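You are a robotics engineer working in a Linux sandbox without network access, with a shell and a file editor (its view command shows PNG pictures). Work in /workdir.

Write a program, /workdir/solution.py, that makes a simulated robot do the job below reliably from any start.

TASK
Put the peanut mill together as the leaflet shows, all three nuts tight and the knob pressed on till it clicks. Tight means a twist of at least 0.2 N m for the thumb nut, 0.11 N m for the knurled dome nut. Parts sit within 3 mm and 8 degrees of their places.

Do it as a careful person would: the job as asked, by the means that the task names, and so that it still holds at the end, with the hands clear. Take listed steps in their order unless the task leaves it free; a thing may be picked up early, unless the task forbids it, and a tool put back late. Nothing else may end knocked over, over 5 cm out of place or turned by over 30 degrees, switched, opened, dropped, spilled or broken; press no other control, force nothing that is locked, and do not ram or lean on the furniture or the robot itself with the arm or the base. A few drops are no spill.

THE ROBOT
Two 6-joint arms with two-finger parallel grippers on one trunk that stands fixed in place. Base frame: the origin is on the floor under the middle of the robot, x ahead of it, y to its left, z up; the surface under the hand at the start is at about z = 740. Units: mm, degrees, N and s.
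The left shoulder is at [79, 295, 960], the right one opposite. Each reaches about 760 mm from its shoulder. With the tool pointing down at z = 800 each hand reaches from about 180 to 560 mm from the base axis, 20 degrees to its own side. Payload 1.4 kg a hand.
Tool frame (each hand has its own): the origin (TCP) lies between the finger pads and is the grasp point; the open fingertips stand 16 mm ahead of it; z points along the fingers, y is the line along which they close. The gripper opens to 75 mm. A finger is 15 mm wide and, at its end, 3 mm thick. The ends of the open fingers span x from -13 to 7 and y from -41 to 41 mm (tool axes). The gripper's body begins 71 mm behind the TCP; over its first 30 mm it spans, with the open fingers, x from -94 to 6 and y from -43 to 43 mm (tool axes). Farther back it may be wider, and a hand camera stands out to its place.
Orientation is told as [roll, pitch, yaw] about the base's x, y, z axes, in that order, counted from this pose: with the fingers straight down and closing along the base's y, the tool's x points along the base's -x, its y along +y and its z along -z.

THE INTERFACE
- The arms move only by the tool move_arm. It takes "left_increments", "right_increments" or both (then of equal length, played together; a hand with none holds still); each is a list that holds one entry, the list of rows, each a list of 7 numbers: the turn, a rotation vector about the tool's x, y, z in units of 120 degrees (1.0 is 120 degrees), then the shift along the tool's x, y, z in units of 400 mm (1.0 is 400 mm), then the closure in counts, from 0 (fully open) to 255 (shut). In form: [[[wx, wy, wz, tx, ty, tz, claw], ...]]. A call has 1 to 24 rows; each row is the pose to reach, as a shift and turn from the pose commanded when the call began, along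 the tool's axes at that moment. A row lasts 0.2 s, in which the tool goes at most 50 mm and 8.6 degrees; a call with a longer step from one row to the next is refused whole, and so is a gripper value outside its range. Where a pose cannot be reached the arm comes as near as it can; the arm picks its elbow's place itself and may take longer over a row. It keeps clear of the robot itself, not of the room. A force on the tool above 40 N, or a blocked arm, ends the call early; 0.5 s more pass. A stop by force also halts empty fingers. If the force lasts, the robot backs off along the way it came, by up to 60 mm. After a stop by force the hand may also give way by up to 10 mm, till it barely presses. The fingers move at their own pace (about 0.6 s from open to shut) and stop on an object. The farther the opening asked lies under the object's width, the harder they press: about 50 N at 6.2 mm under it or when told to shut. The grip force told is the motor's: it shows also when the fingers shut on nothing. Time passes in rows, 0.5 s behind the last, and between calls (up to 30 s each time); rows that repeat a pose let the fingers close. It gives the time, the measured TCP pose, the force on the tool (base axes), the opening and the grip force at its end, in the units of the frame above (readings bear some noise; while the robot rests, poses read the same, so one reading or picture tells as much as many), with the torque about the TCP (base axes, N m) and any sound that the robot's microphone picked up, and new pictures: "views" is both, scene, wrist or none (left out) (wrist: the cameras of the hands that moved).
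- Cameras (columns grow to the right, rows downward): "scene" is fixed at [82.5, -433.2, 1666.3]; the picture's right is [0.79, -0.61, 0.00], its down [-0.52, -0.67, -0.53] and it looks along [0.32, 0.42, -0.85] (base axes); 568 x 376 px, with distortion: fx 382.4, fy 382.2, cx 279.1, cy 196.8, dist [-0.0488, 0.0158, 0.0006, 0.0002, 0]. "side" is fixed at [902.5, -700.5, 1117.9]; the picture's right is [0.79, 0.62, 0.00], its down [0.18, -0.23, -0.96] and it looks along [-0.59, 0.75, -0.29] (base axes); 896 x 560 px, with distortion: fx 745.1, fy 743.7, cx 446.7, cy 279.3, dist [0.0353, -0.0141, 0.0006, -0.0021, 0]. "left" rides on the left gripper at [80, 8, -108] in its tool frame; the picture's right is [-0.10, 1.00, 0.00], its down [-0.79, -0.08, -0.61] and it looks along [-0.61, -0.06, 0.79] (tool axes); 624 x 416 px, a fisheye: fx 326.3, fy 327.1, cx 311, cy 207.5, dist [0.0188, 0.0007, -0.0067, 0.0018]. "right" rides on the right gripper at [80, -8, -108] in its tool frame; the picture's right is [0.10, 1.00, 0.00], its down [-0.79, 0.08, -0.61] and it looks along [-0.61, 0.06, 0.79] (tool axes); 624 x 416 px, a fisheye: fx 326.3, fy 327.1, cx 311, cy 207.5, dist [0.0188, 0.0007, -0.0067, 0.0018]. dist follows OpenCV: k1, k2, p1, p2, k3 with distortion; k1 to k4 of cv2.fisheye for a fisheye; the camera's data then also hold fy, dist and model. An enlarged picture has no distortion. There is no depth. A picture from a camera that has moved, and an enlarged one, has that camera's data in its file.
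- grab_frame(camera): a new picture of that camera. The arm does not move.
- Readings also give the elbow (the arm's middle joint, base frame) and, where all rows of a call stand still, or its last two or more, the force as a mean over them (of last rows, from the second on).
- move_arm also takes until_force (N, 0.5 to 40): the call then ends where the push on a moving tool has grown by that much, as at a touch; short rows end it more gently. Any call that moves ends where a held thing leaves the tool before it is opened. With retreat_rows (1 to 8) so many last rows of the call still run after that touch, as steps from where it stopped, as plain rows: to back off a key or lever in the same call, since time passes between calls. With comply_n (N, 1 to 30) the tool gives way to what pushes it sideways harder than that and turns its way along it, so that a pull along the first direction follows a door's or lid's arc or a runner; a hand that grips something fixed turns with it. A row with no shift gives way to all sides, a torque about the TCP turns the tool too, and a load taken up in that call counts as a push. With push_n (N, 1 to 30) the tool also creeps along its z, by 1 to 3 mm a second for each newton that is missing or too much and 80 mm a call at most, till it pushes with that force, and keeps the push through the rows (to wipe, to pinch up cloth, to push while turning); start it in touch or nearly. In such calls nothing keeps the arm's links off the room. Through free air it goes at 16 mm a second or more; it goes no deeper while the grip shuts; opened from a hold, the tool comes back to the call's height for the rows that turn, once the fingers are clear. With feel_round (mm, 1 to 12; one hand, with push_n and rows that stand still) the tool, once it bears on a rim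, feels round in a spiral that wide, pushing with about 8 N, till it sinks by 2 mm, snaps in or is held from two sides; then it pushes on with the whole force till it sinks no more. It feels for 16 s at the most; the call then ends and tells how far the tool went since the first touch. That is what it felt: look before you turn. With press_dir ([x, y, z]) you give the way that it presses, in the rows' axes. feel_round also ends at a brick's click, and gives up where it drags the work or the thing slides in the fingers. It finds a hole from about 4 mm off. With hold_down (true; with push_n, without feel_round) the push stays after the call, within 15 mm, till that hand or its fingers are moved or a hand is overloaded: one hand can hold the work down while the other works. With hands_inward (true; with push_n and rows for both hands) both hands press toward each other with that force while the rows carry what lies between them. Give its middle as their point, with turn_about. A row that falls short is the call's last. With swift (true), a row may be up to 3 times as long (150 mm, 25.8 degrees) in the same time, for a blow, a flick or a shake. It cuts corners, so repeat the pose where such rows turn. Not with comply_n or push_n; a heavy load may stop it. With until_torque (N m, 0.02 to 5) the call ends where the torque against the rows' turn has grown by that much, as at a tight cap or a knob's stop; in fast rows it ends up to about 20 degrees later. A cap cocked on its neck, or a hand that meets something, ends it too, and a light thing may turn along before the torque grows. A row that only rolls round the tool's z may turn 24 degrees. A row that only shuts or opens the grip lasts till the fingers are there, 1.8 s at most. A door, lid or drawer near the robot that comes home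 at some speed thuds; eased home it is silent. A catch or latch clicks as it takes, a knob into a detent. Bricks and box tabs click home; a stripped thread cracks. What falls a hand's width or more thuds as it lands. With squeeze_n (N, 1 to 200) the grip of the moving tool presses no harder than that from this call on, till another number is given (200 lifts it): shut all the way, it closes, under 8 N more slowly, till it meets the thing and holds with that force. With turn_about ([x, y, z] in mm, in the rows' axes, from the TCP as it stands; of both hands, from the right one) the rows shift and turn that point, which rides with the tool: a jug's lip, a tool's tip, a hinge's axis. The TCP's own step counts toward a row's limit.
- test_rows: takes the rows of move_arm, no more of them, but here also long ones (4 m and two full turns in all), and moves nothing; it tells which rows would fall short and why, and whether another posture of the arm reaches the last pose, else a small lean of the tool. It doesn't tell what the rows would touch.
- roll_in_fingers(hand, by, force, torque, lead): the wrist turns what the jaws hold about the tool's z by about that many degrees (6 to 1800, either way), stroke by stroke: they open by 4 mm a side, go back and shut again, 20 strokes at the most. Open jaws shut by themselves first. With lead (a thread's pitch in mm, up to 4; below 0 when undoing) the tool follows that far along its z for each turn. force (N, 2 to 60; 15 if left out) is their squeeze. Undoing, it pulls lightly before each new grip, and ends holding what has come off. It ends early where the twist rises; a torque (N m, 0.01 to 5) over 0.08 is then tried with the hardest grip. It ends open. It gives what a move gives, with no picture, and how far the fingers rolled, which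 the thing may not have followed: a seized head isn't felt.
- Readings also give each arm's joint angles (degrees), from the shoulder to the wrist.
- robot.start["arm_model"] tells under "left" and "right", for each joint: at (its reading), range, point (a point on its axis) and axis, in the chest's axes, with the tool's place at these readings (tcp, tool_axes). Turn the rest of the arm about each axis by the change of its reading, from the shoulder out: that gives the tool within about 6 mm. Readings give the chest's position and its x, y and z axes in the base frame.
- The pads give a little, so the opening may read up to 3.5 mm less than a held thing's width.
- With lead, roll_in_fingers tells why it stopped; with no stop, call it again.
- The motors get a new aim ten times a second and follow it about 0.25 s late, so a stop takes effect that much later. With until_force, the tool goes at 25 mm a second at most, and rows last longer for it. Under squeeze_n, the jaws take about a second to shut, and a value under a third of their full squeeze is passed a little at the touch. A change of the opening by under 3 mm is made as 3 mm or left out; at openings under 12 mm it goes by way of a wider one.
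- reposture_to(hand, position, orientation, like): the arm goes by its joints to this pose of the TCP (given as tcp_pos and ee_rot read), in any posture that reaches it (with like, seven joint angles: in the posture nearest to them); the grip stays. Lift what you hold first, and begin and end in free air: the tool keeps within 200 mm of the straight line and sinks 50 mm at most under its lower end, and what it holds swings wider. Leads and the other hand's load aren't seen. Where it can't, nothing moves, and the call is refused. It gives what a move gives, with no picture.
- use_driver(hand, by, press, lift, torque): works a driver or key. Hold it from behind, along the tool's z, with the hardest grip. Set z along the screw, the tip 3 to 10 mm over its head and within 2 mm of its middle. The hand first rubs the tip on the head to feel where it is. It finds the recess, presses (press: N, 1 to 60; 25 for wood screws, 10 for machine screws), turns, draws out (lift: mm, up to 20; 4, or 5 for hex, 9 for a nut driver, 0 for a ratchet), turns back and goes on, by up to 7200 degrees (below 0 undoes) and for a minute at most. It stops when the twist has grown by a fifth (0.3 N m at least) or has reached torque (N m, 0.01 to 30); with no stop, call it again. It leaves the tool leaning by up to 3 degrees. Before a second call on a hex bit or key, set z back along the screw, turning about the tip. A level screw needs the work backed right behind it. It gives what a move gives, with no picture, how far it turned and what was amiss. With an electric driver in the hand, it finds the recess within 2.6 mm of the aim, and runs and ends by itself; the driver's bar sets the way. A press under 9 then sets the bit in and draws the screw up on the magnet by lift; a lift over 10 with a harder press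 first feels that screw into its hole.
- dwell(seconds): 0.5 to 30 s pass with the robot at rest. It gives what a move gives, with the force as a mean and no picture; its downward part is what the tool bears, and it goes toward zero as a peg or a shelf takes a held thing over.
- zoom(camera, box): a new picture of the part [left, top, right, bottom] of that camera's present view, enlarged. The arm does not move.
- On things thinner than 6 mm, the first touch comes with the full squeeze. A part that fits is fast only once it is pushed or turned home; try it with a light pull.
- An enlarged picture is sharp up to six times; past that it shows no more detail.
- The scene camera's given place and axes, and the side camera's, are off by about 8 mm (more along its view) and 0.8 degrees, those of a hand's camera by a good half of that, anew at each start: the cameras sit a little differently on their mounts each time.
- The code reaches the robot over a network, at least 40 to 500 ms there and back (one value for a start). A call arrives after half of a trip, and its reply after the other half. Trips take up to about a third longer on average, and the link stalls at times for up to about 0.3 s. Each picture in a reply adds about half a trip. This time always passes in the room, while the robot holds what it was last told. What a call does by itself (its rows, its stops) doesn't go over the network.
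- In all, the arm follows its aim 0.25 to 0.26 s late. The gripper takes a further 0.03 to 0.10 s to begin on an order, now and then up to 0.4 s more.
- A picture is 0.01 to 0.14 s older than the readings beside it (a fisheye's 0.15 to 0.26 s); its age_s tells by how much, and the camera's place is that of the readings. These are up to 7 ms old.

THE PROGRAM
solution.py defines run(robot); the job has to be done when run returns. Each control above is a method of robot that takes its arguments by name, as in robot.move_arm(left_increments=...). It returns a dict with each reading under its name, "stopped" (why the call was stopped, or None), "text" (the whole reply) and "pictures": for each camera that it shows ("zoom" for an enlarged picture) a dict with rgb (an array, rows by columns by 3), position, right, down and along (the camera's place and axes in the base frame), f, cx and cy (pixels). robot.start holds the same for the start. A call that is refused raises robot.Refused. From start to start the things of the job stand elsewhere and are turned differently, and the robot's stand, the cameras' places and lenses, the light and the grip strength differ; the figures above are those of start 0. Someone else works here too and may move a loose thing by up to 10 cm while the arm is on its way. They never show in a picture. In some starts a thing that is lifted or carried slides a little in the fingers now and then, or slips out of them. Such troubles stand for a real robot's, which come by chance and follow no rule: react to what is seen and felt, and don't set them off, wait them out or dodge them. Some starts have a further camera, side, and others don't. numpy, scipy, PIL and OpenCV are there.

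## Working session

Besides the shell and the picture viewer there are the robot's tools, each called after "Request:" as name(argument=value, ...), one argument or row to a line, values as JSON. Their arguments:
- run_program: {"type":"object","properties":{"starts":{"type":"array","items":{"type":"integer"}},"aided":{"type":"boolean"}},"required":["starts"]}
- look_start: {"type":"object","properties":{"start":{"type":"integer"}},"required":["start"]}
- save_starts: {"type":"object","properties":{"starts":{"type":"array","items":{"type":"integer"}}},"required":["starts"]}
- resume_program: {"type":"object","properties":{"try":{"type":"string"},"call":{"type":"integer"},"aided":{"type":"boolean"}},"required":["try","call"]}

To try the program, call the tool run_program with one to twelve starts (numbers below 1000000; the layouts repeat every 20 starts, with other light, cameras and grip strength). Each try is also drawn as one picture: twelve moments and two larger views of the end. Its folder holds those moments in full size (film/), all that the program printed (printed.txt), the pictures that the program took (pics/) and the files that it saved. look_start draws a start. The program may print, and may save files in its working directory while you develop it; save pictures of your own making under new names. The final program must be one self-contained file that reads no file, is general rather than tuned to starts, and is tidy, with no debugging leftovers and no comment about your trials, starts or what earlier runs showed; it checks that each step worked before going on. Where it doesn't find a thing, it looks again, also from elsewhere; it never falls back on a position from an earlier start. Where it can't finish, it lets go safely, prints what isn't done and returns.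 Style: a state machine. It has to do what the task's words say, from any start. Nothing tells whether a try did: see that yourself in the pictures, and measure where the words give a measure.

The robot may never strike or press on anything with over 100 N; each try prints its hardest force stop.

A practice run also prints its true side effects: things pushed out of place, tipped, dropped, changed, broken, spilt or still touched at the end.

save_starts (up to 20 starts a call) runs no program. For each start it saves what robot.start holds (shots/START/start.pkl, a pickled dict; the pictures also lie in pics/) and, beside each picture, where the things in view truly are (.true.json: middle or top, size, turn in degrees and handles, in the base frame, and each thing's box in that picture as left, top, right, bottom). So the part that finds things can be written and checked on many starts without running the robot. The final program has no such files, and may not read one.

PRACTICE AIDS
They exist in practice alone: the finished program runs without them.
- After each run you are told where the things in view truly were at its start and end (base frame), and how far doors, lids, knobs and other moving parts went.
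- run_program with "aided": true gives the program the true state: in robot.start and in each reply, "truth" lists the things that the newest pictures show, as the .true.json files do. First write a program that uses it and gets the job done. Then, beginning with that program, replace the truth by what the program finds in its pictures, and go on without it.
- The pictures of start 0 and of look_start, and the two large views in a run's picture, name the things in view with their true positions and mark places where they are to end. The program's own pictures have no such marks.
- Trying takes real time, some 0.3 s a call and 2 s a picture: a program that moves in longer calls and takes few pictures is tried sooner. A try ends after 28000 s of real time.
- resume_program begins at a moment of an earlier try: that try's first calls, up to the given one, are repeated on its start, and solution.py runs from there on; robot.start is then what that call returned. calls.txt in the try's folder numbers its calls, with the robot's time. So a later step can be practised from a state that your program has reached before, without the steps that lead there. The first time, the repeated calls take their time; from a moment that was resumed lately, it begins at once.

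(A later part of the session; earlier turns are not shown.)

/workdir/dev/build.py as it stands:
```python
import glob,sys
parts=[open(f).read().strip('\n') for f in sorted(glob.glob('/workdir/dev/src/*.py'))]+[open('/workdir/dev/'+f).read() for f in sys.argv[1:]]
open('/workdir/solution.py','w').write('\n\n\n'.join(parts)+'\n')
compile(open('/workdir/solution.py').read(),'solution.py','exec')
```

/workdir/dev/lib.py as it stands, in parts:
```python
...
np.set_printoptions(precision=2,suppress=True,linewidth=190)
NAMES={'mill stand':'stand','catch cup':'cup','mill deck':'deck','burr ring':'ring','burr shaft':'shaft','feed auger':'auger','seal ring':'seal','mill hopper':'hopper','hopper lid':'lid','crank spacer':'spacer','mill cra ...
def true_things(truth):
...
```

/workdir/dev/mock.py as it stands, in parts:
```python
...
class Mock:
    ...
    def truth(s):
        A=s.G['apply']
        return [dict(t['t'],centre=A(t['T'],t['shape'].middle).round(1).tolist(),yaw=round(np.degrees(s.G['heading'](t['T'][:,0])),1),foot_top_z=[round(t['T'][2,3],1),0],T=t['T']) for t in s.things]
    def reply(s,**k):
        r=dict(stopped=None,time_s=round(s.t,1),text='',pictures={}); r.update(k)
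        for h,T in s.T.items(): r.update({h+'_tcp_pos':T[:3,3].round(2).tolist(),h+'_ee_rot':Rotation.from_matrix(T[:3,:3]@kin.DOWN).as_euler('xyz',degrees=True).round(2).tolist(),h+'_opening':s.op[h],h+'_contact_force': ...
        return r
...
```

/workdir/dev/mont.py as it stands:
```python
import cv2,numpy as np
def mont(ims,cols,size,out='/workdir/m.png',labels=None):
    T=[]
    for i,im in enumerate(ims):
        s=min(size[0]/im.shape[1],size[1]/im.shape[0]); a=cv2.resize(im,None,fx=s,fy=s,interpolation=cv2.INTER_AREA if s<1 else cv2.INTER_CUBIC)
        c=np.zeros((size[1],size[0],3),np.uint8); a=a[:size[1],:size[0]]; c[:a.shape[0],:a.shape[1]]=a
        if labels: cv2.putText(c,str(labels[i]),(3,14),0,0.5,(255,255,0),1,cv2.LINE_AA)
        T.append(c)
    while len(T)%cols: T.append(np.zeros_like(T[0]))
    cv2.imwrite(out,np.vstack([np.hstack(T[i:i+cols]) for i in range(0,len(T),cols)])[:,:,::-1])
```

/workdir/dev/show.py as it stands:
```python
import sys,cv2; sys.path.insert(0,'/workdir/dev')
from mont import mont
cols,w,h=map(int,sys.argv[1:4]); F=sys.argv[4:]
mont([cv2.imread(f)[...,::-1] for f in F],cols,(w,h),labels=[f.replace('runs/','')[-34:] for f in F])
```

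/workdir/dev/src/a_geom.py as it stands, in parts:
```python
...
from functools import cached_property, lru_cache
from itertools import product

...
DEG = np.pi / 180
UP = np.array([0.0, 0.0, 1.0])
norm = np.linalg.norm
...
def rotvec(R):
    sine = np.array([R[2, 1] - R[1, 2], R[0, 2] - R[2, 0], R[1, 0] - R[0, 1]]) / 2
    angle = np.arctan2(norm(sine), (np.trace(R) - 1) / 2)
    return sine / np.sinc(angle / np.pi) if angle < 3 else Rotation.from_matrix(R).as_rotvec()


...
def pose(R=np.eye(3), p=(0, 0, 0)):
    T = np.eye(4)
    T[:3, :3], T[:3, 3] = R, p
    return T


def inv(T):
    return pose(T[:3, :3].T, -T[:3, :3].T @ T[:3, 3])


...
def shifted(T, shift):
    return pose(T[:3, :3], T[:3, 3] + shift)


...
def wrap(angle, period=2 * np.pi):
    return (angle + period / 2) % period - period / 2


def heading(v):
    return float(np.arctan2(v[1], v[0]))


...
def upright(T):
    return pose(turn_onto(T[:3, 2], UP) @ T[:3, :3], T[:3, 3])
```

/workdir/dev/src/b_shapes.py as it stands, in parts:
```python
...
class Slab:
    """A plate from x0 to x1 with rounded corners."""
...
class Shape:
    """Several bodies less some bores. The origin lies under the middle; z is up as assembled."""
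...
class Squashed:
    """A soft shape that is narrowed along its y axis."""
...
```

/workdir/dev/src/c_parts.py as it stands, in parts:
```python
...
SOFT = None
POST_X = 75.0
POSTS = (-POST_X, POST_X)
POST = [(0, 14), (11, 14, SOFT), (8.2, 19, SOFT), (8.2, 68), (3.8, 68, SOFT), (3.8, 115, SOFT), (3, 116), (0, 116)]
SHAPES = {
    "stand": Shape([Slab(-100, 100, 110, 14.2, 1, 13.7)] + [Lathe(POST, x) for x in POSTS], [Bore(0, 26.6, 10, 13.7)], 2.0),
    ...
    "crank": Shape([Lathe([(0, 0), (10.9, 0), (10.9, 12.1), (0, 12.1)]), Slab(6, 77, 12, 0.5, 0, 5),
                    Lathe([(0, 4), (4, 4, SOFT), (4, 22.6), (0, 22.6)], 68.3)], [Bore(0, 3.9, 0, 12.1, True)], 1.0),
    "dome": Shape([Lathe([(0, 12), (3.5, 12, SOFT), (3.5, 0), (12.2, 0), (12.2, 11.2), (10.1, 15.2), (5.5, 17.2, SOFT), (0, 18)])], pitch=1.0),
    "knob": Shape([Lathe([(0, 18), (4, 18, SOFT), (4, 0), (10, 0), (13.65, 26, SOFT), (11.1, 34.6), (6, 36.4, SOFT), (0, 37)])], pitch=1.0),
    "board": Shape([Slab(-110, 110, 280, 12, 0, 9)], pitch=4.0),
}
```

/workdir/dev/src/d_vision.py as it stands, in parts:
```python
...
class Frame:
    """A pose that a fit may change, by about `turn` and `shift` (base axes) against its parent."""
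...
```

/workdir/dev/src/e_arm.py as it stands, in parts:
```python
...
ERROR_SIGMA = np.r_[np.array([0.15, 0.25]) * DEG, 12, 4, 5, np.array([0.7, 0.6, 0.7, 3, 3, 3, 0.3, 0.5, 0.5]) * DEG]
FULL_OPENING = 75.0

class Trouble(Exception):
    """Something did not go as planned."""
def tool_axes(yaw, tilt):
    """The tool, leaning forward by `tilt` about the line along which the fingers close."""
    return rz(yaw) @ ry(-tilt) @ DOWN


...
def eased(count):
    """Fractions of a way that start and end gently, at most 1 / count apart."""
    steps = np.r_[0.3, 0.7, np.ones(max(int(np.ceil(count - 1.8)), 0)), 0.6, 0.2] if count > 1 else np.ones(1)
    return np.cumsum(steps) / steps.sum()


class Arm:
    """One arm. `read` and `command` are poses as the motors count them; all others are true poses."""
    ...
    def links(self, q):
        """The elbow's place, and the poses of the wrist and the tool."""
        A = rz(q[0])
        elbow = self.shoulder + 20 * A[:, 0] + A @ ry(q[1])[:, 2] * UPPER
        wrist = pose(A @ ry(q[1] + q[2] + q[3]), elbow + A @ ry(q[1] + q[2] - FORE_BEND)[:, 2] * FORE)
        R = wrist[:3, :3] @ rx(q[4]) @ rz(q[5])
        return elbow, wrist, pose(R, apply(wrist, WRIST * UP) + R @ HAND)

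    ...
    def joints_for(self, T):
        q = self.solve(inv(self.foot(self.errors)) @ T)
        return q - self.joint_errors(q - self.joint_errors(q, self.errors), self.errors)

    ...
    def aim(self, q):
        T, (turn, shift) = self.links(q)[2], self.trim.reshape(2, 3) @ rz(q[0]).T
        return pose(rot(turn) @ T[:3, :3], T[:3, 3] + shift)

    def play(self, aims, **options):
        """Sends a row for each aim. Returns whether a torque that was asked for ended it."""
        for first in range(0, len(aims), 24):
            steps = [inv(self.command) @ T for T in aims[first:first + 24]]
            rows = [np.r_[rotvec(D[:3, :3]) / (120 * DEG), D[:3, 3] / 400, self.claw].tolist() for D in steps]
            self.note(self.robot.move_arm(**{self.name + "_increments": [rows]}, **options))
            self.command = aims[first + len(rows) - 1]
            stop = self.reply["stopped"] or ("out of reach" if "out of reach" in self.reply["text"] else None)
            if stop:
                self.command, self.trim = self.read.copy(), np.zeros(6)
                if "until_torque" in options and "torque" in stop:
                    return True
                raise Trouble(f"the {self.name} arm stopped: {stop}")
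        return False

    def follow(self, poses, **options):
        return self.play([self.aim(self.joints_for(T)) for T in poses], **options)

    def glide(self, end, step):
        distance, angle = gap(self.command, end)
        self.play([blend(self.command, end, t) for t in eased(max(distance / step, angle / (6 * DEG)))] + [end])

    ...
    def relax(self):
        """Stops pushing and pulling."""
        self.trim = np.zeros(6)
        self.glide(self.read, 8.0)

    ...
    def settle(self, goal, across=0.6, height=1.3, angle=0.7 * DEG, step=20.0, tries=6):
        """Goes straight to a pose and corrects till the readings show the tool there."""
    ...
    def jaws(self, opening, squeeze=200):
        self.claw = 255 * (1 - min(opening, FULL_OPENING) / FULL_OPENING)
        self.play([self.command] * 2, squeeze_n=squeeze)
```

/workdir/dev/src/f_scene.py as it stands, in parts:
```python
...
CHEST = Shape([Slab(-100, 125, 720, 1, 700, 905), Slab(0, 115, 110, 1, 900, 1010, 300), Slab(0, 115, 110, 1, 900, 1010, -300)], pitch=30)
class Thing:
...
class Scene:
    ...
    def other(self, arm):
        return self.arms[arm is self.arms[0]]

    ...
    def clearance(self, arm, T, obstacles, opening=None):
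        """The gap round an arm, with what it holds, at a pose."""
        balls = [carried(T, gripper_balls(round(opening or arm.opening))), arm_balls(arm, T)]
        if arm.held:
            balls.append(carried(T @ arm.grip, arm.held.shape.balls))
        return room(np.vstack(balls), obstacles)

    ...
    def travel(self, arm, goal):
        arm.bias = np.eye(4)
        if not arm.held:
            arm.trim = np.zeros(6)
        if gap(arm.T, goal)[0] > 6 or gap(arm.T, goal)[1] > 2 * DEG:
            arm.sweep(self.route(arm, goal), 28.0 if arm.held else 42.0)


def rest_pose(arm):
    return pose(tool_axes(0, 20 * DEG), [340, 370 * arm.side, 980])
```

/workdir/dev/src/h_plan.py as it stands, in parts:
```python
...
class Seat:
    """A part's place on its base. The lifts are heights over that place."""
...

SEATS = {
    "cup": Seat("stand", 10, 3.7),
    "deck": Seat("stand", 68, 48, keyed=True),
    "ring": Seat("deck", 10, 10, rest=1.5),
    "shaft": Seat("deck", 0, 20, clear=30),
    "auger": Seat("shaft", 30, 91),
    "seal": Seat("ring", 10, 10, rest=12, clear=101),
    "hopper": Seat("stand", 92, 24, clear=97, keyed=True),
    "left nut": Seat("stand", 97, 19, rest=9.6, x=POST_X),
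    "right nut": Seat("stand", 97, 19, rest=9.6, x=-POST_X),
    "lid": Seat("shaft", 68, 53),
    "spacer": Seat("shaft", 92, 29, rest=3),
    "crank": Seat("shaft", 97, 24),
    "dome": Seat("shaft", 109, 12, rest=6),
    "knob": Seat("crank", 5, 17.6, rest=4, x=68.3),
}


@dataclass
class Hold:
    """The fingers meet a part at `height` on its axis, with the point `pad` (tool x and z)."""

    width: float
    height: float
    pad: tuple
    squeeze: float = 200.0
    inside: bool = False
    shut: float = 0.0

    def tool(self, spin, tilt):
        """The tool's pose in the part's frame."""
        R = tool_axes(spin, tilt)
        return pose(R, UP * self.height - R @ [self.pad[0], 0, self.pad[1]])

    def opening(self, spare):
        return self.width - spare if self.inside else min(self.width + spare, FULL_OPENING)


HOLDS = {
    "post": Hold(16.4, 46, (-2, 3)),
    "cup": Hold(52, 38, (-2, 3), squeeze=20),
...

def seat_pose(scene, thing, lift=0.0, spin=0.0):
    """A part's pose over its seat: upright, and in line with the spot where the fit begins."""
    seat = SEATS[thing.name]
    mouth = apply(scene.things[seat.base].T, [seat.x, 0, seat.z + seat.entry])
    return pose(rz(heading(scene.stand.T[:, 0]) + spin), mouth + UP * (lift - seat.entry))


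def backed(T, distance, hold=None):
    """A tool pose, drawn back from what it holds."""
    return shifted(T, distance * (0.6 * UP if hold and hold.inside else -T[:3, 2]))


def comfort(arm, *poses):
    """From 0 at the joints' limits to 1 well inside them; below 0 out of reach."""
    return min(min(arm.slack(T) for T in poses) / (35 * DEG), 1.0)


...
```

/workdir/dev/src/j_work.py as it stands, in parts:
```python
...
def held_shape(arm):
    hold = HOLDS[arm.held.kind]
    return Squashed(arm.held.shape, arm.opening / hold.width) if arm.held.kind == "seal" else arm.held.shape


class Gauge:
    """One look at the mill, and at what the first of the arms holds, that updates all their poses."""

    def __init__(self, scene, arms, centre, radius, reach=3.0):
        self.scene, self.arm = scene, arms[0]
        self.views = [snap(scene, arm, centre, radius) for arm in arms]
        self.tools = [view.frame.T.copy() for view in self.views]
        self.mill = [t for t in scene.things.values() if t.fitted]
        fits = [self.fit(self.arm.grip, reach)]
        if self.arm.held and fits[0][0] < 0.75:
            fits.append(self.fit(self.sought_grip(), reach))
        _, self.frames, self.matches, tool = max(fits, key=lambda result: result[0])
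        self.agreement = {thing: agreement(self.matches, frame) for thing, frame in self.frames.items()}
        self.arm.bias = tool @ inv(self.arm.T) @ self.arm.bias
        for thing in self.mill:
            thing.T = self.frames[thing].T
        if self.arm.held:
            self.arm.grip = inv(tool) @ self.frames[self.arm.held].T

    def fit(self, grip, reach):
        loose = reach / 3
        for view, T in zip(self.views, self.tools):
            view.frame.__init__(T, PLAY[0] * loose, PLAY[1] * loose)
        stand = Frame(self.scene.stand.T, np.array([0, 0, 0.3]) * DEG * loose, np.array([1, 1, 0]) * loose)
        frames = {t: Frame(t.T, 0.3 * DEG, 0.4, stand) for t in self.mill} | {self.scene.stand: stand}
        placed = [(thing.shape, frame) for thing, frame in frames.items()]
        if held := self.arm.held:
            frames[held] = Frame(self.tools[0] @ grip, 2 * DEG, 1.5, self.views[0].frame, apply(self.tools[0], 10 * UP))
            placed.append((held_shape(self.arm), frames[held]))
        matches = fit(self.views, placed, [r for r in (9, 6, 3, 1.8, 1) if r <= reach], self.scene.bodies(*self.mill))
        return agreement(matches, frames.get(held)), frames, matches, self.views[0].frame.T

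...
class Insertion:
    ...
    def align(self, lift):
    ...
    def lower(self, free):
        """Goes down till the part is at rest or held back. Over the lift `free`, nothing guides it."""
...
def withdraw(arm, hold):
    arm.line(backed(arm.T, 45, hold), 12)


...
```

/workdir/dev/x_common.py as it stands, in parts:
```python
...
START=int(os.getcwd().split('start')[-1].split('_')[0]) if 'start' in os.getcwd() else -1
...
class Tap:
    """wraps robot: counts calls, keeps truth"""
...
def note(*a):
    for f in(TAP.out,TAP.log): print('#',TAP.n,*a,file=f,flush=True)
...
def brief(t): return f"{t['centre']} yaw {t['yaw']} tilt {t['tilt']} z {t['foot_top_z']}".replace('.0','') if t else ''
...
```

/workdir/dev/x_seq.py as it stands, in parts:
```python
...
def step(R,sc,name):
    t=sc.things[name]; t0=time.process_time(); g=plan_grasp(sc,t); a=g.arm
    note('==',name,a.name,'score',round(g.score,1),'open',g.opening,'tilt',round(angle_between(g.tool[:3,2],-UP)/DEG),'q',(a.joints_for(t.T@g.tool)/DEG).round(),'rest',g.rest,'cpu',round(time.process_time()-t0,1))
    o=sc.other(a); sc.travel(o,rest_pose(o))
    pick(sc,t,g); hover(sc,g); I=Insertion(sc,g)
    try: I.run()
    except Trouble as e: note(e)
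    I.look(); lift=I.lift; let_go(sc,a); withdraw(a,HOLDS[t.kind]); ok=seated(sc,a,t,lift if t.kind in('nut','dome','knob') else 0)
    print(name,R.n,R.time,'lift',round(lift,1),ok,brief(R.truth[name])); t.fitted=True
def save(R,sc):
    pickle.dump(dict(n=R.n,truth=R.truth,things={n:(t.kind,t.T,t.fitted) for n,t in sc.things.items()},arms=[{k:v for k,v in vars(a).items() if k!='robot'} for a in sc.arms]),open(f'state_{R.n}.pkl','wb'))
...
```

```bash
cd /workdir/dev
python3 - <<'E'
import re
def sub(f,a,b,n=1):
    s=open('src/'+f).read(); assert a in s,(f,a); open('src/'+f,'w').write(s.replace(a,b) if n==0 else s.replace(a,b,n))
sub('c_parts.py','(8.2, 68), (3.8, 68, SOFT)','(8.2, 68.5), (7, 70, SOFT), (3.8, 70, SOFT)')
sub('c_parts.py','POSTS = (-POST_X, POST_X)','POSTS = (-POST_X, POST_X)\nPIN_X = 68.3\nBOARD = Slab(-110, 110, 280, 12, 0, 9)')
sub('c_parts.py','(0, 22.6)], 68.3)','(0, 22.6)], PIN_X)')
sub('c_parts.py','''    "board": Shape([Slab(-110, 110, 280, 12, 0, 9)], pitch=4.0),
''','''    "left board": Shape([BOARD, Slab(-8, 18, 26, 1, 8, 19, 20), Slab(-74, -50, 60, 1, 8, 18, -85)], pitch=4.0),
    "right board": Shape([BOARD, Slab(-23.5, -16.5, 26, 1, 8, 18, -105)] + [Slab(x, x + 7.5, 30, 1, 8, 18, -60) for x in (10, 66.5)], pitch=4.0),
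''')
s=open('src/h_plan.py').read()
a=s.index('SEATS = {'); b=s.index('def seat_pose')
s=s[:a]+'''SEATS = {
    "cup": Seat("stand", 10.5, 3.3),
    "deck": Seat("stand", 70, 46, keyed=True),
    "ring": Seat("deck", 10, 10, rest=1.5),
    "shaft": Seat("deck", 0, 10, clear=30),
    "auger": Seat("shaft", 28, 93),
    "seal": Seat("ring", 10, 10, rest=3, clear=101),
    "hopper": Seat("stand", 94, 22, clear=97, keyed=True),
    "left nut": Seat("stand", 99, 17, rest=8.5, x=POST_X),
    "right nut": Seat("stand", 99, 17, rest=8.5, x=-POST_X),
    "lid": Seat("shaft", 69, 52),
    "spacer": Seat("shaft", 93, 28, rest=3),
    "crank": Seat("shaft", 98, 23),
    "dome": Seat("shaft", 110, 11, rest=6),
    "knob": Seat("crank", 5, 17.6, rest=4, x=PIN_X),
}


@dataclass
class Hold:
    """The fingers close on a part at `height` on its axis, with the point `pad` (tool x and z)."""

    width: float
    height: float
    pad: tuple
    x: float = 0.0
    squeeze: float = 200.0
    inside: bool = False
    shut: float = 0.0

    def tool(self, spin, tilt):
        """The tool's pose in the part's frame."""
        R = tool_axes(spin, tilt)
        return pose(R, [self.x, 0, self.height] - R @ [self.pad[0], 0, self.pad[1]])

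    def opening(self, spare):
        return self.width - spare if self.inside else min(self.width + spare, FULL_OPENING)


HOLDS = {
    "post": Hold(16.4, 46, (-2, 3)),
    "pin": Hold(8, 16, (-1, 6), x=PIN_X),
    "cup": Hold(52, 38, (-2, 3), squeeze=20),
    "deck": Hold(34, 17.8, (2, 12), inside=True, shut=60),
    "ring": Hold(40, 16.5, (1.5, 11)),
    "shaft": Hold(8, 80, (-2, 3)),
    "auger": Hold(20.4, 16, (0, 9)),
    "seal": Hold(54.3, 2, (4, 12.5), shut=35),
    "hopper": Hold(60.2, 40, (-2, 3)),
    "nut": Hold(27, 10.5, (1, 10.5)),
    "lid": Hold(22, 19.5, (1, 10.5)),
    "spacer": Hold(20, 3, (3, 12)),
    "crank": Hold(21.8, 9, (1.5, 11)),
    "dome": Hold(24.4, 8.5, (1.5, 11.5)),
    "knob": Hold(27.3, 26, (0, 7)),
}


'''+s[b:]
open('src/h_plan.py','w').write(s)
sub('j_work.py','''    return Squashed(arm.held.shape, arm.opening / hold.width) if arm.held.kind == "seal" else arm.held.shape''','''    return Squashed(arm.held.shape, arm.opening / hold.width) if arm.opening < hold.width - 5 else arm.held.shape''')
sub('j_work.py','''def __init__(self, scene, arms, centre, radius, reach=3.0):
        self.scene, self.arm = scene, arms[0]''','''def __init__(self, scene, arms, centre, radius, reach=3.0, unsure=None):
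        self.scene, self.arm, self.unsure = scene, arms[0], unsure''')
sub('j_work.py','''        placed = [(thing.shape, frame) for thing, frame in frames.items()]
''','''        if self.unsure:
            frames[self.unsure] = Frame(self.unsure.T, 3 * DEG, [1.5, 1.5, 3], stand)
        placed = [(thing.shape, frame) for thing, frame in frames.items()]
''')
sub('e_arm.py','FULL_OPENING = 75.0','STIFFNESS = np.array([80.0, 80, 80, 12, 12, 12])  # of the joints, N m per radian\nFULL_OPENING = 75.0')
sub('e_arm.py','''    def play(self''','''    def bearing(self, goal, force):
        """The aim with which the soft joints press with a force while the tool is held at a pose."""
        q = self.joints_for(goal)
        levers = np.array([(self.links(q + nudge)[2] - self.links(q)[2])[:3, 3] for nudge in 1e-3 * np.eye(6)])
        return self.aim(q + levers @ force / STIFFNESS)

    def play(self''')
E
cat > src/k_fasten.py <<'E'
# ----------------------------------------------------------------------------
# Screwing and pressing.
# ----------------------------------------------------------------------------

PITCH = {"nut": 1.25, "dome": 1.0}
TORQUE = {"nut": 0.3, "dome": 0.17}


class Screwing:
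    """Runs a nut down its thread, stroke by stroke: the hand swings round the nut's axis."""

    def __init__(self, scene, arm, thing):
        self.scene, self.arm, self.thing, self.hold = scene, arm, thing, HOLDS[thing.kind]
        self.opening = self.hold.opening(14)
        _, self.tilt, self.first, self.last = max(self.arcs(), default=(0, 0, 0, 0))
        self.yaw = self.first

    @property
    def lift(self):
        return (self.thing.T - seat_pose(self.scene, self.thing))[2, 3]

    def tool(self, yaw, tilt=None, sink=0.0):
        return shifted(self.hold.tool(yaw, tilt or self.tilt), self.thing.T[:3, 3] - UP * sink)

    def arcs(self):
        """The strokes that the arm has room for: (score, tilt, first yaw, last yaw)."""
        obstacles = self.scene.obstacles(self.arm, self.thing)
        yaws = heading(self.thing.T[:3, 3] - self.arm.shoulder) + np.arange(70, -71, -10) * DEG
        for tilt in np.array([14, 20, 26, 32, 40]) * DEG:
            poses = [self.tool(yaw, tilt) for yaw in yaws]
            ease = [comfort(self.arm, T) * (self.scene.clearance(self.arm, T, obstacles, self.opening) > 0.5) for T in poses]
            for a, b in combinations(range(len(yaws)), 2):
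                if min(ease[a:b + 1]) > 0:
                    yield (b - a) * min(ease[a:b + 1]) ** 2 * (1 - tilt), tilt, yaws[a], yaws[b]

    def look(self):
        Gauge(self.scene, [self.arm], self.thing.middle, 60, unsure=self.thing)

    def swing(self, yaw, step, sink=0.0, **options):
        shares = eased(abs(yaw - self.yaw) / step)
        stopped = self.arm.follow([self.tool(self.yaw + (yaw - self.yaw) * t, sink=sink) for t in shares], **options)
        self.yaw = yaw + wrap(heading(self.arm.T[:, 1]) - np.pi / 2 - yaw) if stopped else yaw
        return stopped

    def approach(self):
        self.arm.jaws(self.opening)
        self.yaw = (self.first + self.last) / 2
        self.scene.travel(self.arm, backed(self.tool(self.yaw), 45))
        self.look()
        self.arm.settle(self.tool(self.yaw), 1.0, 1.5, 2 * DEG, step=10, tries=3)

    def regrip(self, squeeze, look):
        self.arm.jaws(self.opening)
        self.swing(self.first, 16 * DEG, swift=True)
        if look:
            self.look()
        miss = self.arm.miss(self.tool(self.first))
        if norm(miss[3:]) > 2:
            self.arm.settle(self.tool(self.first), 1.5, 1.5, 3 * DEG, tries=3)
        self.arm.jaws(0, squeeze)


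def press(arm, goal, force):
    """Leans on what the fingers hold, straight down."""
    arm.glide(arm.bearing(goal, -force * UP), 4)


def brace(scene, arm):
    """Takes hold of the crank's pin with the hand low and out of the other one's way."""
    crank, hold = scene.things["crank"], HOLDS["pin"]
    obstacles, options = scene.obstacles(arm), []
    for spin, tilt in product(range(100, 261, 10), (60, 70, 80)):
        T = upright(crank.T) @ hold.tool(spin * DEG, tilt * DEG)
        ease = comfort(arm, T, backed(T, 45))
        if ease > 0 and min(scene.clearance(arm, backed(T, d), obstacles, 30) for d in (0, 20, 45)) > 1:
            options.append((2 * ease - abs(spin - 180) / 50 + tilt / 30, T))
    if not options:
        raise Trouble("no hand can hold the crank")
    tool = inv(crank.T) @ max(options, key=lambda option: option[0])[1]
    arm.jaws(30)
    scene.travel(arm, backed(crank.T @ tool, 45))
    Gauge(scene, [arm], crank.middle, 70, unsure=crank)
    arm.settle(crank.T @ tool, 1.2, 1.5, 2 * DEG, step=10, tries=4)
    arm.jaws(0)
E
sed -i 's/^from itertools import product/from itertools import combinations, product/' src/a_geom.py
sed -i "s/'burr board':'board','crank board':'board'/'burr board':'left board','crank board':'right board'/" x_common.py lib.py
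cat > x_res.py <<'E'
def load(robot,run,n):
    R=Tap(robot); S=pickle.load(open(f'/workdir/runs/{run}/state_{n}.pkl','rb')); R.n=n; R.truth={**S['truth'],**R.truth}
    sc=Scene.__new__(Scene); sc.robot=R; sc.furniture=[(CHEST,np.eye(4))]; sc.arms=[]; sc.things={}
    for d in S['arms']: a=Arm.__new__(Arm); vars(a).update(d); a.robot=R; sc.arms.append(a)
    for name,(kind,T,f) in S['things'].items():
        t=sc.things[name]=Thing(name,name if 'board' in name else kind); t.T,t.fitted=T,f
    if MOCK:
        for a in sc.arms:
            T=a.T; a.errors=0*a.errors; a.bias=np.eye(4); a.trim[:]=0; a.mount=a.told_mount; a.read=a.command=robot.T[a.name]=robot.cmd[a.name]=T; robot.op[a.name]=a.opening
        robot.things=[dict(t=R.truth[n],kind=t.kind,T=t.T,shape=t.shape) for n,t in sc.things.items()]
    return R,sc
def screw(R,sc,a,t):
    S=Screwing(sc,a,t); print(t.name,'tilt',round(S.tilt/DEG),'arc',round(S.first/DEG),round(S.last/DEG)); S.approach(); stops=0
    if t.kind=='dome' and not MOCK:
        for end in('first','last'):
            ys=np.linspace(S.yaw,getattr(S,end),12); r=probe(R,a,[S.tool(y) for y in ys]); print(end,r)
    for i in range(3 if MOCK else 45):
        S.regrip(15,True); note('stroke',i,'lift',round(S.lift,1),brief(R.truth[t.name]),'|',brief(R.truth['crank' if t.kind=='dome' else 'stand']))
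        stop=S.swing(S.last,8*DEG,4 if i<3 else 1,until_torque=0.12); t.T=shifted(t.T,-UP*PITCH[t.kind]*(S.first-S.yaw)/2/np.pi)
        if stop:
            print(i,R.n,'stop after',round((S.first-S.yaw)/DEG),'lift',round(S.lift,1),a.moment,R.truth[t.name]['foot_top_z'])
            if S.lift<1.5: break
    for tq in ((.2,.3,.3,.45,.6,.9) if t.name=='left nut' else (.3,.3) if t.kind=='nut' else (.12,.17,.17,.25,.35)):
        S.regrip(200,True); y0=R.truth[t.name]['yaw']; stop=S.swing(S.first-30*DEG,1.4*DEG,until_torque=tq); m=a.moment; o=sc.other(a); F=a.reply[o.name+'_contact_force']; ex=R.extra; S.look()
        print('tq',tq,stop,'hand',round((S.first-S.yaw)/DEG,1),'nut',y0,R.truth[t.name]['yaw'],m[2],F,R.truth['stand']['yaw'],R.truth['stand']['tilt'],R.truth['crank']['yaw'],ex)
    a.jaws(S.opening); withdraw(a,S.hold)
def probe(R,a,poses):
    steps=[inv(a.command)@a.aim(a.joints_for(T)) for T in poses]
    r=R.test_rows(**{a.name+'_increments':[[np.r_[rotvec(D[:3,:3])/(120*DEG),D[:3,3]/400,a.claw].tolist() for D in steps]]})
    return r['text'][:260]
def run(robot):
  try:
    if START==6:
        R,sc=load(robot,'013_start6',230)
        for a,n in zip(sc.arms[::-1],('right nut','left nut')):
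            sc.travel(sc.other(a),rest_pose(sc.other(a))); screw(R,sc,a,sc.things[n]); save(R,sc)
    else:
        R,sc=load(robot,'013_start1',246); L,Rt=sc.arms
        for name in('spacer','crank','dome'):
            step(R,sc,name); save(R,sc)
        sc.travel(Rt,rest_pose(Rt)); brace(sc,L); save(R,sc)
        try: screw(R,sc,Rt,sc.things['dome'])
        except Trouble as e: print(e,R.extra); Rt.jaws(45); withdraw(Rt,None)
        sc.travel(Rt,rest_pose(Rt)); L.relax(); L.jaws(30); withdraw(L,None); Gauge(sc,[L],sc.things['crank'].middle,70,6,sc.things['crank']); save(R,sc)
        step(R,sc,'knob')
  except Exception: print(''.join(traceback.format_exc().splitlines(True)[-7:]))
  pickle.dump(TAP.data,open('data.pkl','wb'))
E
python3 - <<'E'
s=open('/workdir/dev/x_seq.py').read()
s=s.replace('''    I.look(); lift''','''    if name=='crank':
        for goal in np.arange(0,181,10)*DEG:
            turn=wrap(goal-I.spin)
            if comfort(a,I.goal(0,turn))>0.4: break
        a.follow([I.goal(-1,turn*k) for k in eased(abs(turn)/(6*DEG))]); I.spin+=turn; note('crank turned',turn/DEG,goal/DEG)
    if name=='knob':
        save(R,sc)
        for f in(4,8,12,16,20,24,28):
            try: press(a,I.goal(I.lift),f)
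            except Trouble as e: print(e); break
            print('press',f,round(I.lift,1),a.force,(a.miss(I.goal(I.lift))/[DEG,DEG,DEG,1,1,1]),R.extra)
            if 'click' in a.reply['text']: break
        a.relax()
    I.look(); lift''')
s=s.replace("    try: I.run()\n","    try: (I.align(I.seat.entry+3.5),I.lower(I.seat.entry)) if name in('dome','knob') else I.run()\n")
open('/workdir/dev/x_seq.py','w').write(s)
E
python3 build.py x_common.py x_seq.py x_res.py && timeout 500 python3 mock.py 6 1 2>&1 | cut -c1-200 | tail -50
```

```text
right nut tilt 20 arc 87 -33
tq 0.3 False hand 30.0 nut -75.7 -75.7 0 [0.0, 0.0, 0.0] -15.4 0 127.0 ['']
tq 0.3 False hand 30.0 nut -75.7 -75.7 0 [0.0, 0.0, 0.0] -15.4 0 127.0 ['']
left nut tilt 20 arc 21 -99
tq 0.2 False hand 30.0 nut -15.7 -15.7 0 [0.0, 0.0, 0.0] -15.4 0 127.0 ['']
tq 0.3 False hand 30.0 nut -15.7 -15.7 0 [0.0, 0.0, 0.0] -15.4 0 127.0 ['']
tq 0.3 False hand 30.0 nut -15.7 -15.7 0 [0.0, 0.0, 0.0] -15.4 0 127.0 ['']
tq 0.45 False hand 30.0 nut -15.7 -15.7 0 [0.0, 0.0, 0.0] -15.4 0 127.0 ['']
tq 0.6 False hand 30.0 nut -15.7 -15.7 0 [0.0, 0.0, 0.0] -15.4 0 127.0 ['']
tq 0.9 False hand 30.0 nut -15.7 -15.7 0 [0.0, 0.0, 0.0] -15.4 0 127.0 ['']
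mock 6 sim 175 pics 24 cpu 5
spacer 276 45.8 lift 1.5 True [431.4, 80.7, 905.7] yaw -126.7 tilt 0 z [903.2, 0]
crank 306 97.2 lift -1.0 True [435.3, 113.5, 917] yaw 83.3 tilt 0 z [905.7, 0]
dome 333 142.0 lift 5.5 True [431.5, 80.6, 931.8] yaw 143.3 tilt 0 z [924.2, 0]
dome tilt 40 arc 86 56
tq 0.12 False hand 30.0 nut 53.3 53.3 0 [0.0, 0.0, 0.0] 83.3 0 83.3 ['']
tq 0.17 False hand 30.0 nut 53.3 53.3 0 [0.0, 0.0, 0.0] 83.3 0 83.3 ['']
tq 0.17 False hand 30.0 nut 53.3 53.3 0 [0.0, 0.0, 0.0] 83.3 0 83.3 ['']
tq 0.25 False hand 30.0 nut 53.3 53.3 0 [0.0, 0.0, 0.0] 83.3 0 83.3 ['']
tq 0.35 False hand 30.0 nut 53.3 53.3 0 [0.0, 0.0, 0.0] 83.3 0 83.3 ['']
  File "solution.py", line 1671, in step
    save(R,sc)
    ~~~~^^^^^^
  File "solution.py", line 1681, in save
    pickle.dump(dict(n=R.n,truth=R.truth,things={n:(t.kind,t.T,t.fitted) for n,t in sc.things.items()},arms=[{k:v for k,v in vars(a).items() if k!='robot'} for a in sc.arms]),open(f'state_{R.n}.pkl','
    ~~~~~~~~~~~^^^^^^^^^^^^^^^^^^^^^^^^^^^^^^^^^^^^^^^^^^^^^^^^^^^^^^^^^^^^^^^^^^^^^^^^^^^^^^^^^^^^^^^^^^^^^^^^^^^^^^^^^^^^^^^^^^^^^^^^^^^^^^^^^^^^^^^^^^^^^^^^^^^^^^^^^^^^^^^^^^^^^^^^^^^^^^^^^^^^^^^^^
_pickle.PicklingError: Can't pickle <class 'solution.Thing'>: it's not the same object as solution.Thing

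mock 1 sim 289 pics 48 cpu 22
```

```bash
cd /workdir/dev; python3 - <<'E'
s=open('x_seq.py').read()
s=s.replace("for goal in np.arange(0,181,10)*DEG:","for goal in (180+np.array(sorted(range(-180,180,10),key=abs)))*DEG:")
s=s.replace("{k:v for k,v in vars(a).items() if k!='robot'}","{k:(v.name if isinstance(v,Thing) else v) for k,v in vars(a).items() if k!='robot'}")
open('x_seq.py','w').write(s)
s=open('x_res.py').read()
s=s.replace("    if MOCK:\n        for a in sc.arms:\n            T=a.T","    for a in sc.arms: a.held=a.held and sc.things[a.held]\n    if MOCK:\n        for a in sc.arms:\n            T=a.T")
s=s.replace("L,Rt=sc.arms","Rt,L=sc.arms")
open('x_res.py','w').write(s)
E
python3 build.py x_common.py x_seq.py x_res.py && timeout 500 python3 mock.py 1 2>&1 | cut -c1-200 | grep -v ^tq | tail -20
```

```text
spacer 276 45.8 lift 1.5 True [431.4, 80.7, 905.7] yaw -126.7 tilt 0 z [903.2, 0]
crank 306 96.8 lift -1.0 True [461, 65.8, 917] yaw -26.7 tilt 0 z [905.7, 0]
dome 334 143.4 lift 5.5 True [431.5, 80.6, 931.8] yaw 143.3 tilt 0 z [924.2, 0]
dome tilt 40 arc 9 -81
press 4 -21.5 [0. 0. 0.] [ 3.08 -3.8  -0.01 10.72  8.65 -0.27] ['']
press 8 -70.4 [0. 0. 0.] [ 6.15 -7.61 -0.03 24.2  19.55 -0.31] ['']
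press 12 -139.8 [0. 0. 0.] [  9.16 -11.34  -0.03  42.16  34.08  -0.12] ['']
press 16 -224.9 [0. 0. 0.] [ 12.06 -14.94  -0.04  64.9   52.49   0.26] ['']
press 20 -320.8 [0. 0. 0.] [ 14.79 -18.31  -0.04  91.48  74.03   0.81] ['']
press 24 -424.3 [0. 0. 0.] [ 17.42 -21.58  -0.05 121.68  98.5    1.51] ['']
press 28 -534.8 [0. 0. 0.] [ 20.21 -25.04  -0.05 157.75 127.75   2.42] ['']
knob 435 343.6 lift -534.8 True [328.4, -82.9, 391.5] yaw 4 tilt 0 z [376.9, 0]
mock 1 sim 345 pics 52 cpu 22
```

Request:
resume_program(
  try="013_start6",
  call=230,
  aided=true,
)

```text
start 6: the program ran to its end; ended at 944 s after 264 calls; force stops 1, the hardest at 45 N; side effects: pm hopper is still touched; picture: runs/014_start6/film.png
truly, at the start (base frame, mm): mill stand middle [478.0, -16.0, 798.0], turned -19.0 degrees; catch cup middle [605.0, 452.0, 767.0], turned 5.0 degrees; mill deck middle [610.0, 275.0, 761.0], turned -90.0 degrees; burr ring middle [525.0, 203.0, 759.0], turned -90.0 degrees; burr shaft middle [530.0, 270.0, 809.0], turned -90.0 degrees; feed auger middle [459.0, 169.0, 764.0], turned 172.0 degrees; seal ring middle [425.0, 337.0, 760.0], turned -90.0 degrees; mill hopper middle [638.0, -362.0, 774.0], turned 120.0 degrees; hopper lid middle [487.0, -278.0, 761.0], turned 127.0 degrees; crank spacer middle [405.0, -305.0, 760.0], turned -90.0 degrees; mill crank middle [436.0, -415.0, 760.0], turned 127.0 degrees; thumb nut middle [484.0, 259.0, 756.0], turned 172.0 degrees; thumb nut middle [415.0, -250.0, 756.0], turned -90.0 degrees; knurled dome nut middle [528.0, -414.0, 758.0], turned -116.0 degrees; crank knob middle [596.0, -486.0, 759.0], turned -167.0 degrees; crank board middle [510.0, -325.0, 749.0], turned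 -90.0 degrees
truly, at the end (base frame, mm): mill stand middle [413.0, -40.0, 798.0], turned -76.0 degrees; catch cup middle [605.0, 452.0, 767.0], turned 5.0 degrees; mill deck middle [413.0, -40.0, 822.0], turned -76.0 degrees; burr ring middle [525.0, 203.0, 759.0], turned -90.0 degrees; burr shaft middle [530.0, 270.0, 809.0], turned -90.0 degrees; feed auger middle [459.0, 169.0, 764.0], turned 172.0 degrees; seal ring middle [425.0, 337.0, 760.0], turned -90.0 degrees; mill hopper middle [413.0, -40.0, 860.0], turned 104.0 degrees; hopper lid middle [487.0, -278.0, 761.0], turned 127.0 degrees; crank spacer middle [405.0, -305.0, 760.0], turned -90.0 degrees; mill crank middle [436.0, -415.0, 760.0], turned 127.0 degrees; thumb nut middle [394.0, 32.0, 848.0], turned 93.0 degrees; thumb nut middle [431.0, -113.0, 848.0], turned -99.0 degrees; knurled dome nut middle [528.0, -414.0, 758.0], turned -116.0 degrees; crank knob middle [596.0, -486.0, 759.0], turned -167.0 degrees; crank board middle [510.0, -325.0, 749.0], turned -90.0 degrees
right nut tilt 20 arc 87 -33
18 343 stop after 9 lift -0.2 [ 0.    0.06 -0.06] [840.0, 855.0]
tq 0.3 True hand 8.5 nut -88.0 -97.0 -0.02 [-0.2, -0.9, 0.1] -76.0 0 127.0 ['stopped in row 10 (right hand): the torque grew by the amount asked; the commanded pose is now the measured one']
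tq 0.3 True hand 2.3 nut -97.0 -99.0 -0.07 [0.1, 0.2, 0.5] -76.0 0 127.0 ['stopped in row 5 (right hand): the torque grew by the amount asked; the commanded pose is now the measured one']
left nut tilt 20 arc 21 -99
17 457 stop after 118 lift -0.3 [ 0.06  0.01 -0.04] [840.0, 855.0]
tq 0.2 True hand 8.6 nut 129.0 120.0 0.0 [0.6, 0.0, -0.1] -76.0 0 127.0 ['stopped in row 9 (left hand): the torque grew by the amount asked; the commanded pose is now the measured one']
tq 0.3 True hand 4.9 nut 120.0 116.0 -0.05 [0.9, -0.5, 0.2] -76.0 0 127.0 ['stopped in row 7 (left hand): the torque grew by the amount asked; the commanded pose is now the measured one']
tq 0.3 True hand 2.7 nut 116.0 114.0 -0.03 [0.6, 0.1, 1.0] -76.0 0 127.0 ['stopped in row 5 (left hand): the torque grew by the amount asked; the commanded pose is now the measured one']
tq 0.45 True hand 6.1 nut 114.0 108.0 0.0 [0.5, -0.8, 0.4] -76.0 0 127.0 ['stopped in row 8 (left hand): the torque grew by the amount asked; the commanded pose is now the measured one']
tq 0.6 True hand 17.4 nut 108.0 93.0 -0.12 [1.0, 0.2, -0.1] -76.0 0 127.0 ['stopped in row 18 (left hand): the torque grew by the amount asked; the commanded pose is now the measured one']
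    self.play([blend(self.command, end, t) for t in eased(max(distance / step, angle / (6 * DEG)))] + [end])
    ~~~~~~~~~^^^^^^^^^^^^^^^^^^^^^^^^^^^^^^^^^^^^^^^^^^^^^^^^^^^^^^^^^^^^^^^^^^^^^^^^^^^^^^^^^^^^^^^^^^^^^^^
  File "solution.py", line 1614, in logged
    r=f(*a,**k); g(r,*a,**k); return r
  File "solution.py", line 771, in play
    raise Trouble(f"the {self.name} arm stopped: {stop}")
<run_path>.Trouble: the left arm stopped: stopped in row 6 (left hand): the force on the tool passed its limit at 45 N (the readings are from after the stop); the commanded pose is now the measured one
```

Request:
resume_program(
  try="013_start1",
  call=246,
  aided=true,
)

```text
start 1: the program ran to its end; ended at 372 s after 10 calls; force stops 0; side effects: pm right is still touched; picture: runs/015_start1/film.png
truly, at the start (base frame, mm): mill stand middle [482.0, 93.0, 798.0], turned -134.0 degrees; catch cup middle [508.0, 520.0, 767.0], turned -15.0 degrees; mill deck middle [610.0, 375.0, 761.0], turned -90.0 degrees; burr ring middle [478.0, 342.0, 759.0], turned -108.0 degrees; burr shaft middle [530.0, 370.0, 809.0], turned -90.0 degrees; feed auger middle [405.0, 315.0, 764.0], turned 28.0 degrees; seal ring middle [425.0, 437.0, 760.0], turned -90.0 degrees; mill hopper middle [607.0, -225.0, 774.0], turned -90.0 degrees; hopper lid middle [488.0, -186.0, 761.0], turned -132.0 degrees; crank spacer middle [405.0, -205.0, 760.0], turned -90.0 degrees; mill crank middle [418.0, -283.0, 760.0], turned 41.0 degrees; thumb nut middle [487.0, 276.0, 756.0], turned 169.0 degrees; thumb nut middle [376.0, -136.0, 756.0], turned 78.0 degrees; knurled dome nut middle [607.0, -409.0, 749.0], turned 89.0 degrees; crank knob middle [558.0, -368.0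, 759.0], turned -44.0 degrees; burr board middle [510.0, 375.0, 749.0], turned -90.0 degrees
truly, at the end (base frame, mm): mill stand middle [431.0, 81.0, 798.0], turned -96.0 degrees; catch cup middle [508.0, 520.0, 767.0], turned -15.0 degrees; mill deck middle [431.0, 81.0, 822.0], turned -96.0 degrees; burr ring middle [432.0, 81.0, 830.0], turned 175.0 degrees; burr shaft middle [431.0, 81.0, 870.0], turned -126.0 degrees; feed auger middle [405.0, 315.0, 764.0], turned 29.0 degrees; seal ring middle [425.0, 437.0, 760.0], turned -90.0 degrees; mill hopper middle [431.0, 81.0, 860.0], turned -95.0 degrees; hopper lid middle [431.0, 82.0, 891.0], turned -96.0 degrees; crank spacer middle [406.0, -205.0, 760.0], turned -90.0 degrees; mill crank middle [418.0, -283.0, 760.0], turned 41.0 degrees; thumb nut middle [487.0, 276.0, 756.0], turned 169.0 degrees; thumb nut middle [377.0, -136.0, 756.0], turned 78.0 degrees; knurled dome nut middle [607.0, -409.0, 749.0], turned 89.0 degrees; crank knob middle [558.0, -368.0, 759.0], turned -44.0 degrees; crank board middle [511.0, -225.0, 749.0], turned -90.0 degrees
    ~~~~^^^^^^^^^^^
  File "solution.py", line 1662, in step
    pick(sc,t,g); hover(sc,g); I=Insertion(sc,g)
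    ~~~~^^^^^^^^
  File "solution.py", line 1332, in pick
    raise Trouble(f"the fingers did not close on the {thing.name}")
<run_path>.Trouble: the fingers did not close on the spacer
```

```bash
cd /workdir; cut -c1-200 runs/015_start1/calls.log; grep "stroke" runs/014_start6/notes.log | awk '{print $4,$6,$11,$13,$15,$18,$19}' | tr '\n' ';' ; echo; grep -E "^(44[89]|45[0-7]|48[2-9]|49[0-4]) " runs/014_start6/calls.log | cut -c1-190; python3 dev/show.py 3 500 400 runs/015_start1/0*pre_spacer.jpg $(ls runs/015_start1/film/* | tail -2) $(ls runs/014_start6/*look.jpg | tail -2) $(ls runs/014_start6/film/* | tail -1)
```

```text
# 246 == spacer right score 10.3 open 36 tilt 35 q [  6.  28. 126.   7. -28. -45.] rest 3 cpu 2.0
247 359.9 l step>travel>sweep 11 [339.6, 367.5, 983.6] [-0.6, -21.8, 4.1] F [0.0, -0.3, 0.3] M [0.01, -0.04, -0.02] 74.9 0.1  
248 361.1 r step>pick>jaws 2 squeeze_n=200 [415.3, 46.8, 933.1] [4.9, -37.8, 47.5] F [1.4, 1.6, -0.7] M [-0.01, -0.03, -0.02] 45.2 0.1  
249 364.0 r pick>travel>sweep 11 [393.3, -230.8, 803.4] [6.1, -33.2, 53.6] F [1.9, 0.0, 0.3] M [0.02, 0.02, -0.01] 45.2 0.0  
# 250 close spacer 0.99 [ 400.19 -205.74  760.3 ] [405, -205, 760] yaw -90 tilt 0 z [758, 763]
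251 365.5 r step>pick>jaws 2 squeeze_n=200 [393.4, -231.4, 803.5] [6.3, -33.3, 53.4] F [-0.7, 0.0, -0.6] M [-0.04, 0.03, 0.0] 36.1 0.1  
252 367.1 r pick>settle>line 5 [395.7, -222.6, 786.5] [6.0, -33.6, 53.7] F [0.2, 0.0, 0.8] M [-0.02, 0.0, 0.0] 36.1 0.1  
253 368.2 r pick>settle>line 2 [395.0, -222.0, 785.8] [6.0, -33.6, 53.7] F [-0.6, -0.9, 0.9] M [0.04, 0.01, 0.02] 36.1 0.0  
254 370.0 r pick>settle>line 6 [398.6, -210.8, 765.6] [6.3, -33.3, 53.5] F [-0.8, 0.3, 1.1] M [0.03, 0.01, -0.01] 36.1 0.0  
255 371.1 r pick>settle>line 2 [401.3, -210.7, 766.9] [6.1, -33.5, 53.6] F [-0.5, -0.5, 0.6] M [0.02, -0.02, 0.03] 36.1 0.1  
256 372.3 r step>pick>jaws 2 squeeze_n=200.0 [400.8, -210.2, 766.9] [6.3, -33.6, 53.5] F [-0.5, -0.2, 0.5] M [0.0, -0.09, -0.07] 23.9 56.1  
0 7.2 -76 0 [848, [413, -40,;1 6.6 164 0 [847, [413, -40,;2 6.1 43 0 [847, [413, -40,;3 5.7 -77 0 [847, [413, -40,;4 5.3 163 0 [846, [413, -40,;5 5.0 43 0 [846, [413, -40,;6 4.5 -78 0 [845, [413, -40,;7 3.9 162 0 [845, [413, -40,;8 3.5 42 0 [844, [413, -40,;9 3.0 -78 0 [844, [413, -40,;10 2.7 162 0 [844, [413, -40,;11 2.5 42 0 [843, [413, -40,;12 2.3 -78 0 [843, [413, -40,;13 1.9 162 0 [842, [413, -40,;14 1.5 43 0 [842, [413, -40,;15 1.0 -78 0 [842, [413, -40,;16 0.6 163 0 [841, [413, -40,;17 0.2 42 0 [841, [413, -40,;18 -0.2 -77 0 [840, [413, -40,;0 7.0 135 0 [848, [413, -40,;1 6.7 15 0 [847, [413, -40,;2 6.4 -106 0 [847, [413, -40,;3 6.2 134 0 [847, [413, -40,;4 5.8 13 0 [846, [413, -40,;5 5.5 -107 0 [846, [413, -40,;6 5.1 131 0 [845, [413, -40,;7 4.6 10 0 [845, [413, -40,;8 4.1 -112 0 [844, [413, -40,;9 3.7 128 0 [844, [413, -40,;10 3.2 7 0 [844, [413, -40,;11 2.8 -113 0 [843, [413, -40,;12 2.3 127 0 [843, [413, -40,;13 1.8 7 0 [842, [413, -40,;14 1.4 -113 0 [842, [413, -40,;15 0.9 127 0 [841, [413, -40,;16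 0.6 7 0 [841, [413, -40,;17 0.2 -113 0 [841, [413, -40,;
448 864.7 l screw>regrip>jaws 2 squeeze_n=200 [395.3, 27.0, 862.5] [2.1, -22.0, -101.3] F [-0.2, -1.0, 0.1] M [0.04, -0.03, -0.02] 40.7 0.0  
449 867.4 l regrip>swing>follow 10 swift=True [389.1, 25.0, 863.3] [-2.1, -19.4, 20.0] F [-3.1, 3.6, -1.0] M [-0.05, -0.02, 0.0] 40.7 0.0  
451 870.1 l screw>regrip>jaws 2 squeeze_n=15 [389.6, 25.8, 862.8] [-1.7, -19.4, 20.0] F [-0.9, 0.7, -0.1] M [-0.02, 0.02, -0.01] 25.8 10.1  
452 875.7 l screw>swing>follow 18 until_torque=0.12 [394.0, 26.4, 862.9] [1.9, -21.8, -101.1] F [-5.7, 4.9, 0.4] M [-0.06, -0.17, 0.03] 25.8 10.0  
453 877.5 l screw>regrip>jaws 2 squeeze_n=200 [394.6, 27.6, 863.1] [1.9, -22.0, -101.2] F [-1.1, 1.3, -0.1] M [0.06, -0.02, 0.04] 40.7 0.1  
454 880.2 l regrip>swing>follow 10 swift=True [389.1, 24.6, 864.0] [-2.0, -19.3, 20.1] F [-2.6, 2.3, -0.1] M [-0.01, 0.01, -0.01] 40.7 0.1  
456 882.8 l screw>regrip>jaws 2 squeeze_n=15 [388.5, 25.5, 863.6] [-1.6, -19.4, 19.9] F [-1.1, 0.1, -0.1] M [-0.12, -0.06, -0.01] 25.8 15.6  
457 889.0 l screw>swing>follow 18 until_torque=0.12 [394.0, 27.3, 864.2] [1.9, -21.6, -99.3] F [1.4, -1.0, -0.3] M [0.06, 0.01, -0.04] 25.8 15.6 stopped in row 18 (left hand): the torque gre
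482 924.5 l screw>regrip>jaws 2 squeeze_n=200 [388.0, 26.0, 861.6] [-2.3, -19.5, 13.8] F [-0.2, 0.3, 0.0] M [-0.02, 0.0, 0.03] 40.7 0.1  
483 925.5 l regrip>swing>follow 1 swift=True [387.6, 25.6, 860.2] [-2.2, -19.5, 19.9] F [1.1, -0.4, -0.5] M [-0.04, 0.05, -0.05] 40.7 0.0  
485 927.1 l regrip>settle>line 2 [387.1, 24.8, 859.4] [-2.1, -19.9, 19.9] F [1.6, -1.1, 4.0] M [-0.08, -0.03, 0.03] 40.6 0.0  
486 928.2 l regrip>settle>line 2 [387.1, 25.1, 859.7] [-2.3, -20.0, 20.0] F [-0.7, 0.7, 1.7] M [-0.04, -0.05, 0.03] 40.7 0.0  
487 929.4 l regrip>settle>line 2 [387.2, 25.3, 859.6] [-1.9, -19.3, 20.0] F [-1.4, 2.1, 1.5] M [0.02, -0.06, 0.02] 40.7 0.1  
488 930.7 l screw>regrip>jaws 2 squeeze_n=200 [387.3, 25.3, 859.5] [-1.8, -19.0, 20.0] F [-0.3, 0.4, 1.8] M [0.24, 0.08, 0.05] 25.8 57.4  
489 938.1 l screw>swing>follow 24 until_torque=0.6 [387.2, 26.3, 860.7] [-2.4, -19.6, 2.5] F [5.1, -4.6, -1.0] M [0.24, 0.3, -0.12] 25.8 57.1 stopped in row 18 (left hand): the torque grew b
491 940.0 l screw>regrip>jaws 2 squeeze_n=200 [388.4, 26.3, 860.5] [-2.6, -19.6, 2.6] F [-0.2, 0.4, -0.3] M [-0.02, 0.01, 0.03] 40.7 0.0  
492 941.5 l regrip>swing>follow 4 swift=True [380.6, 23.1, 857.4] [-3.4, -20.5, 19.5] F [-4.2, 4.6, 11.7] M [-0.09, -0.01, -0.06] 40.5 0.1  
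494 943.9 l regrip>settle>line 7 [375.3, 27.5, 859.1] [-1.5, -25.5, 18.5] F [0.0, -0.3, 2.1] M [0.07, 0.0, 0.03] 40.7 0.2 stopped in row 6 (left hand): the force on the tool passed its limit
```

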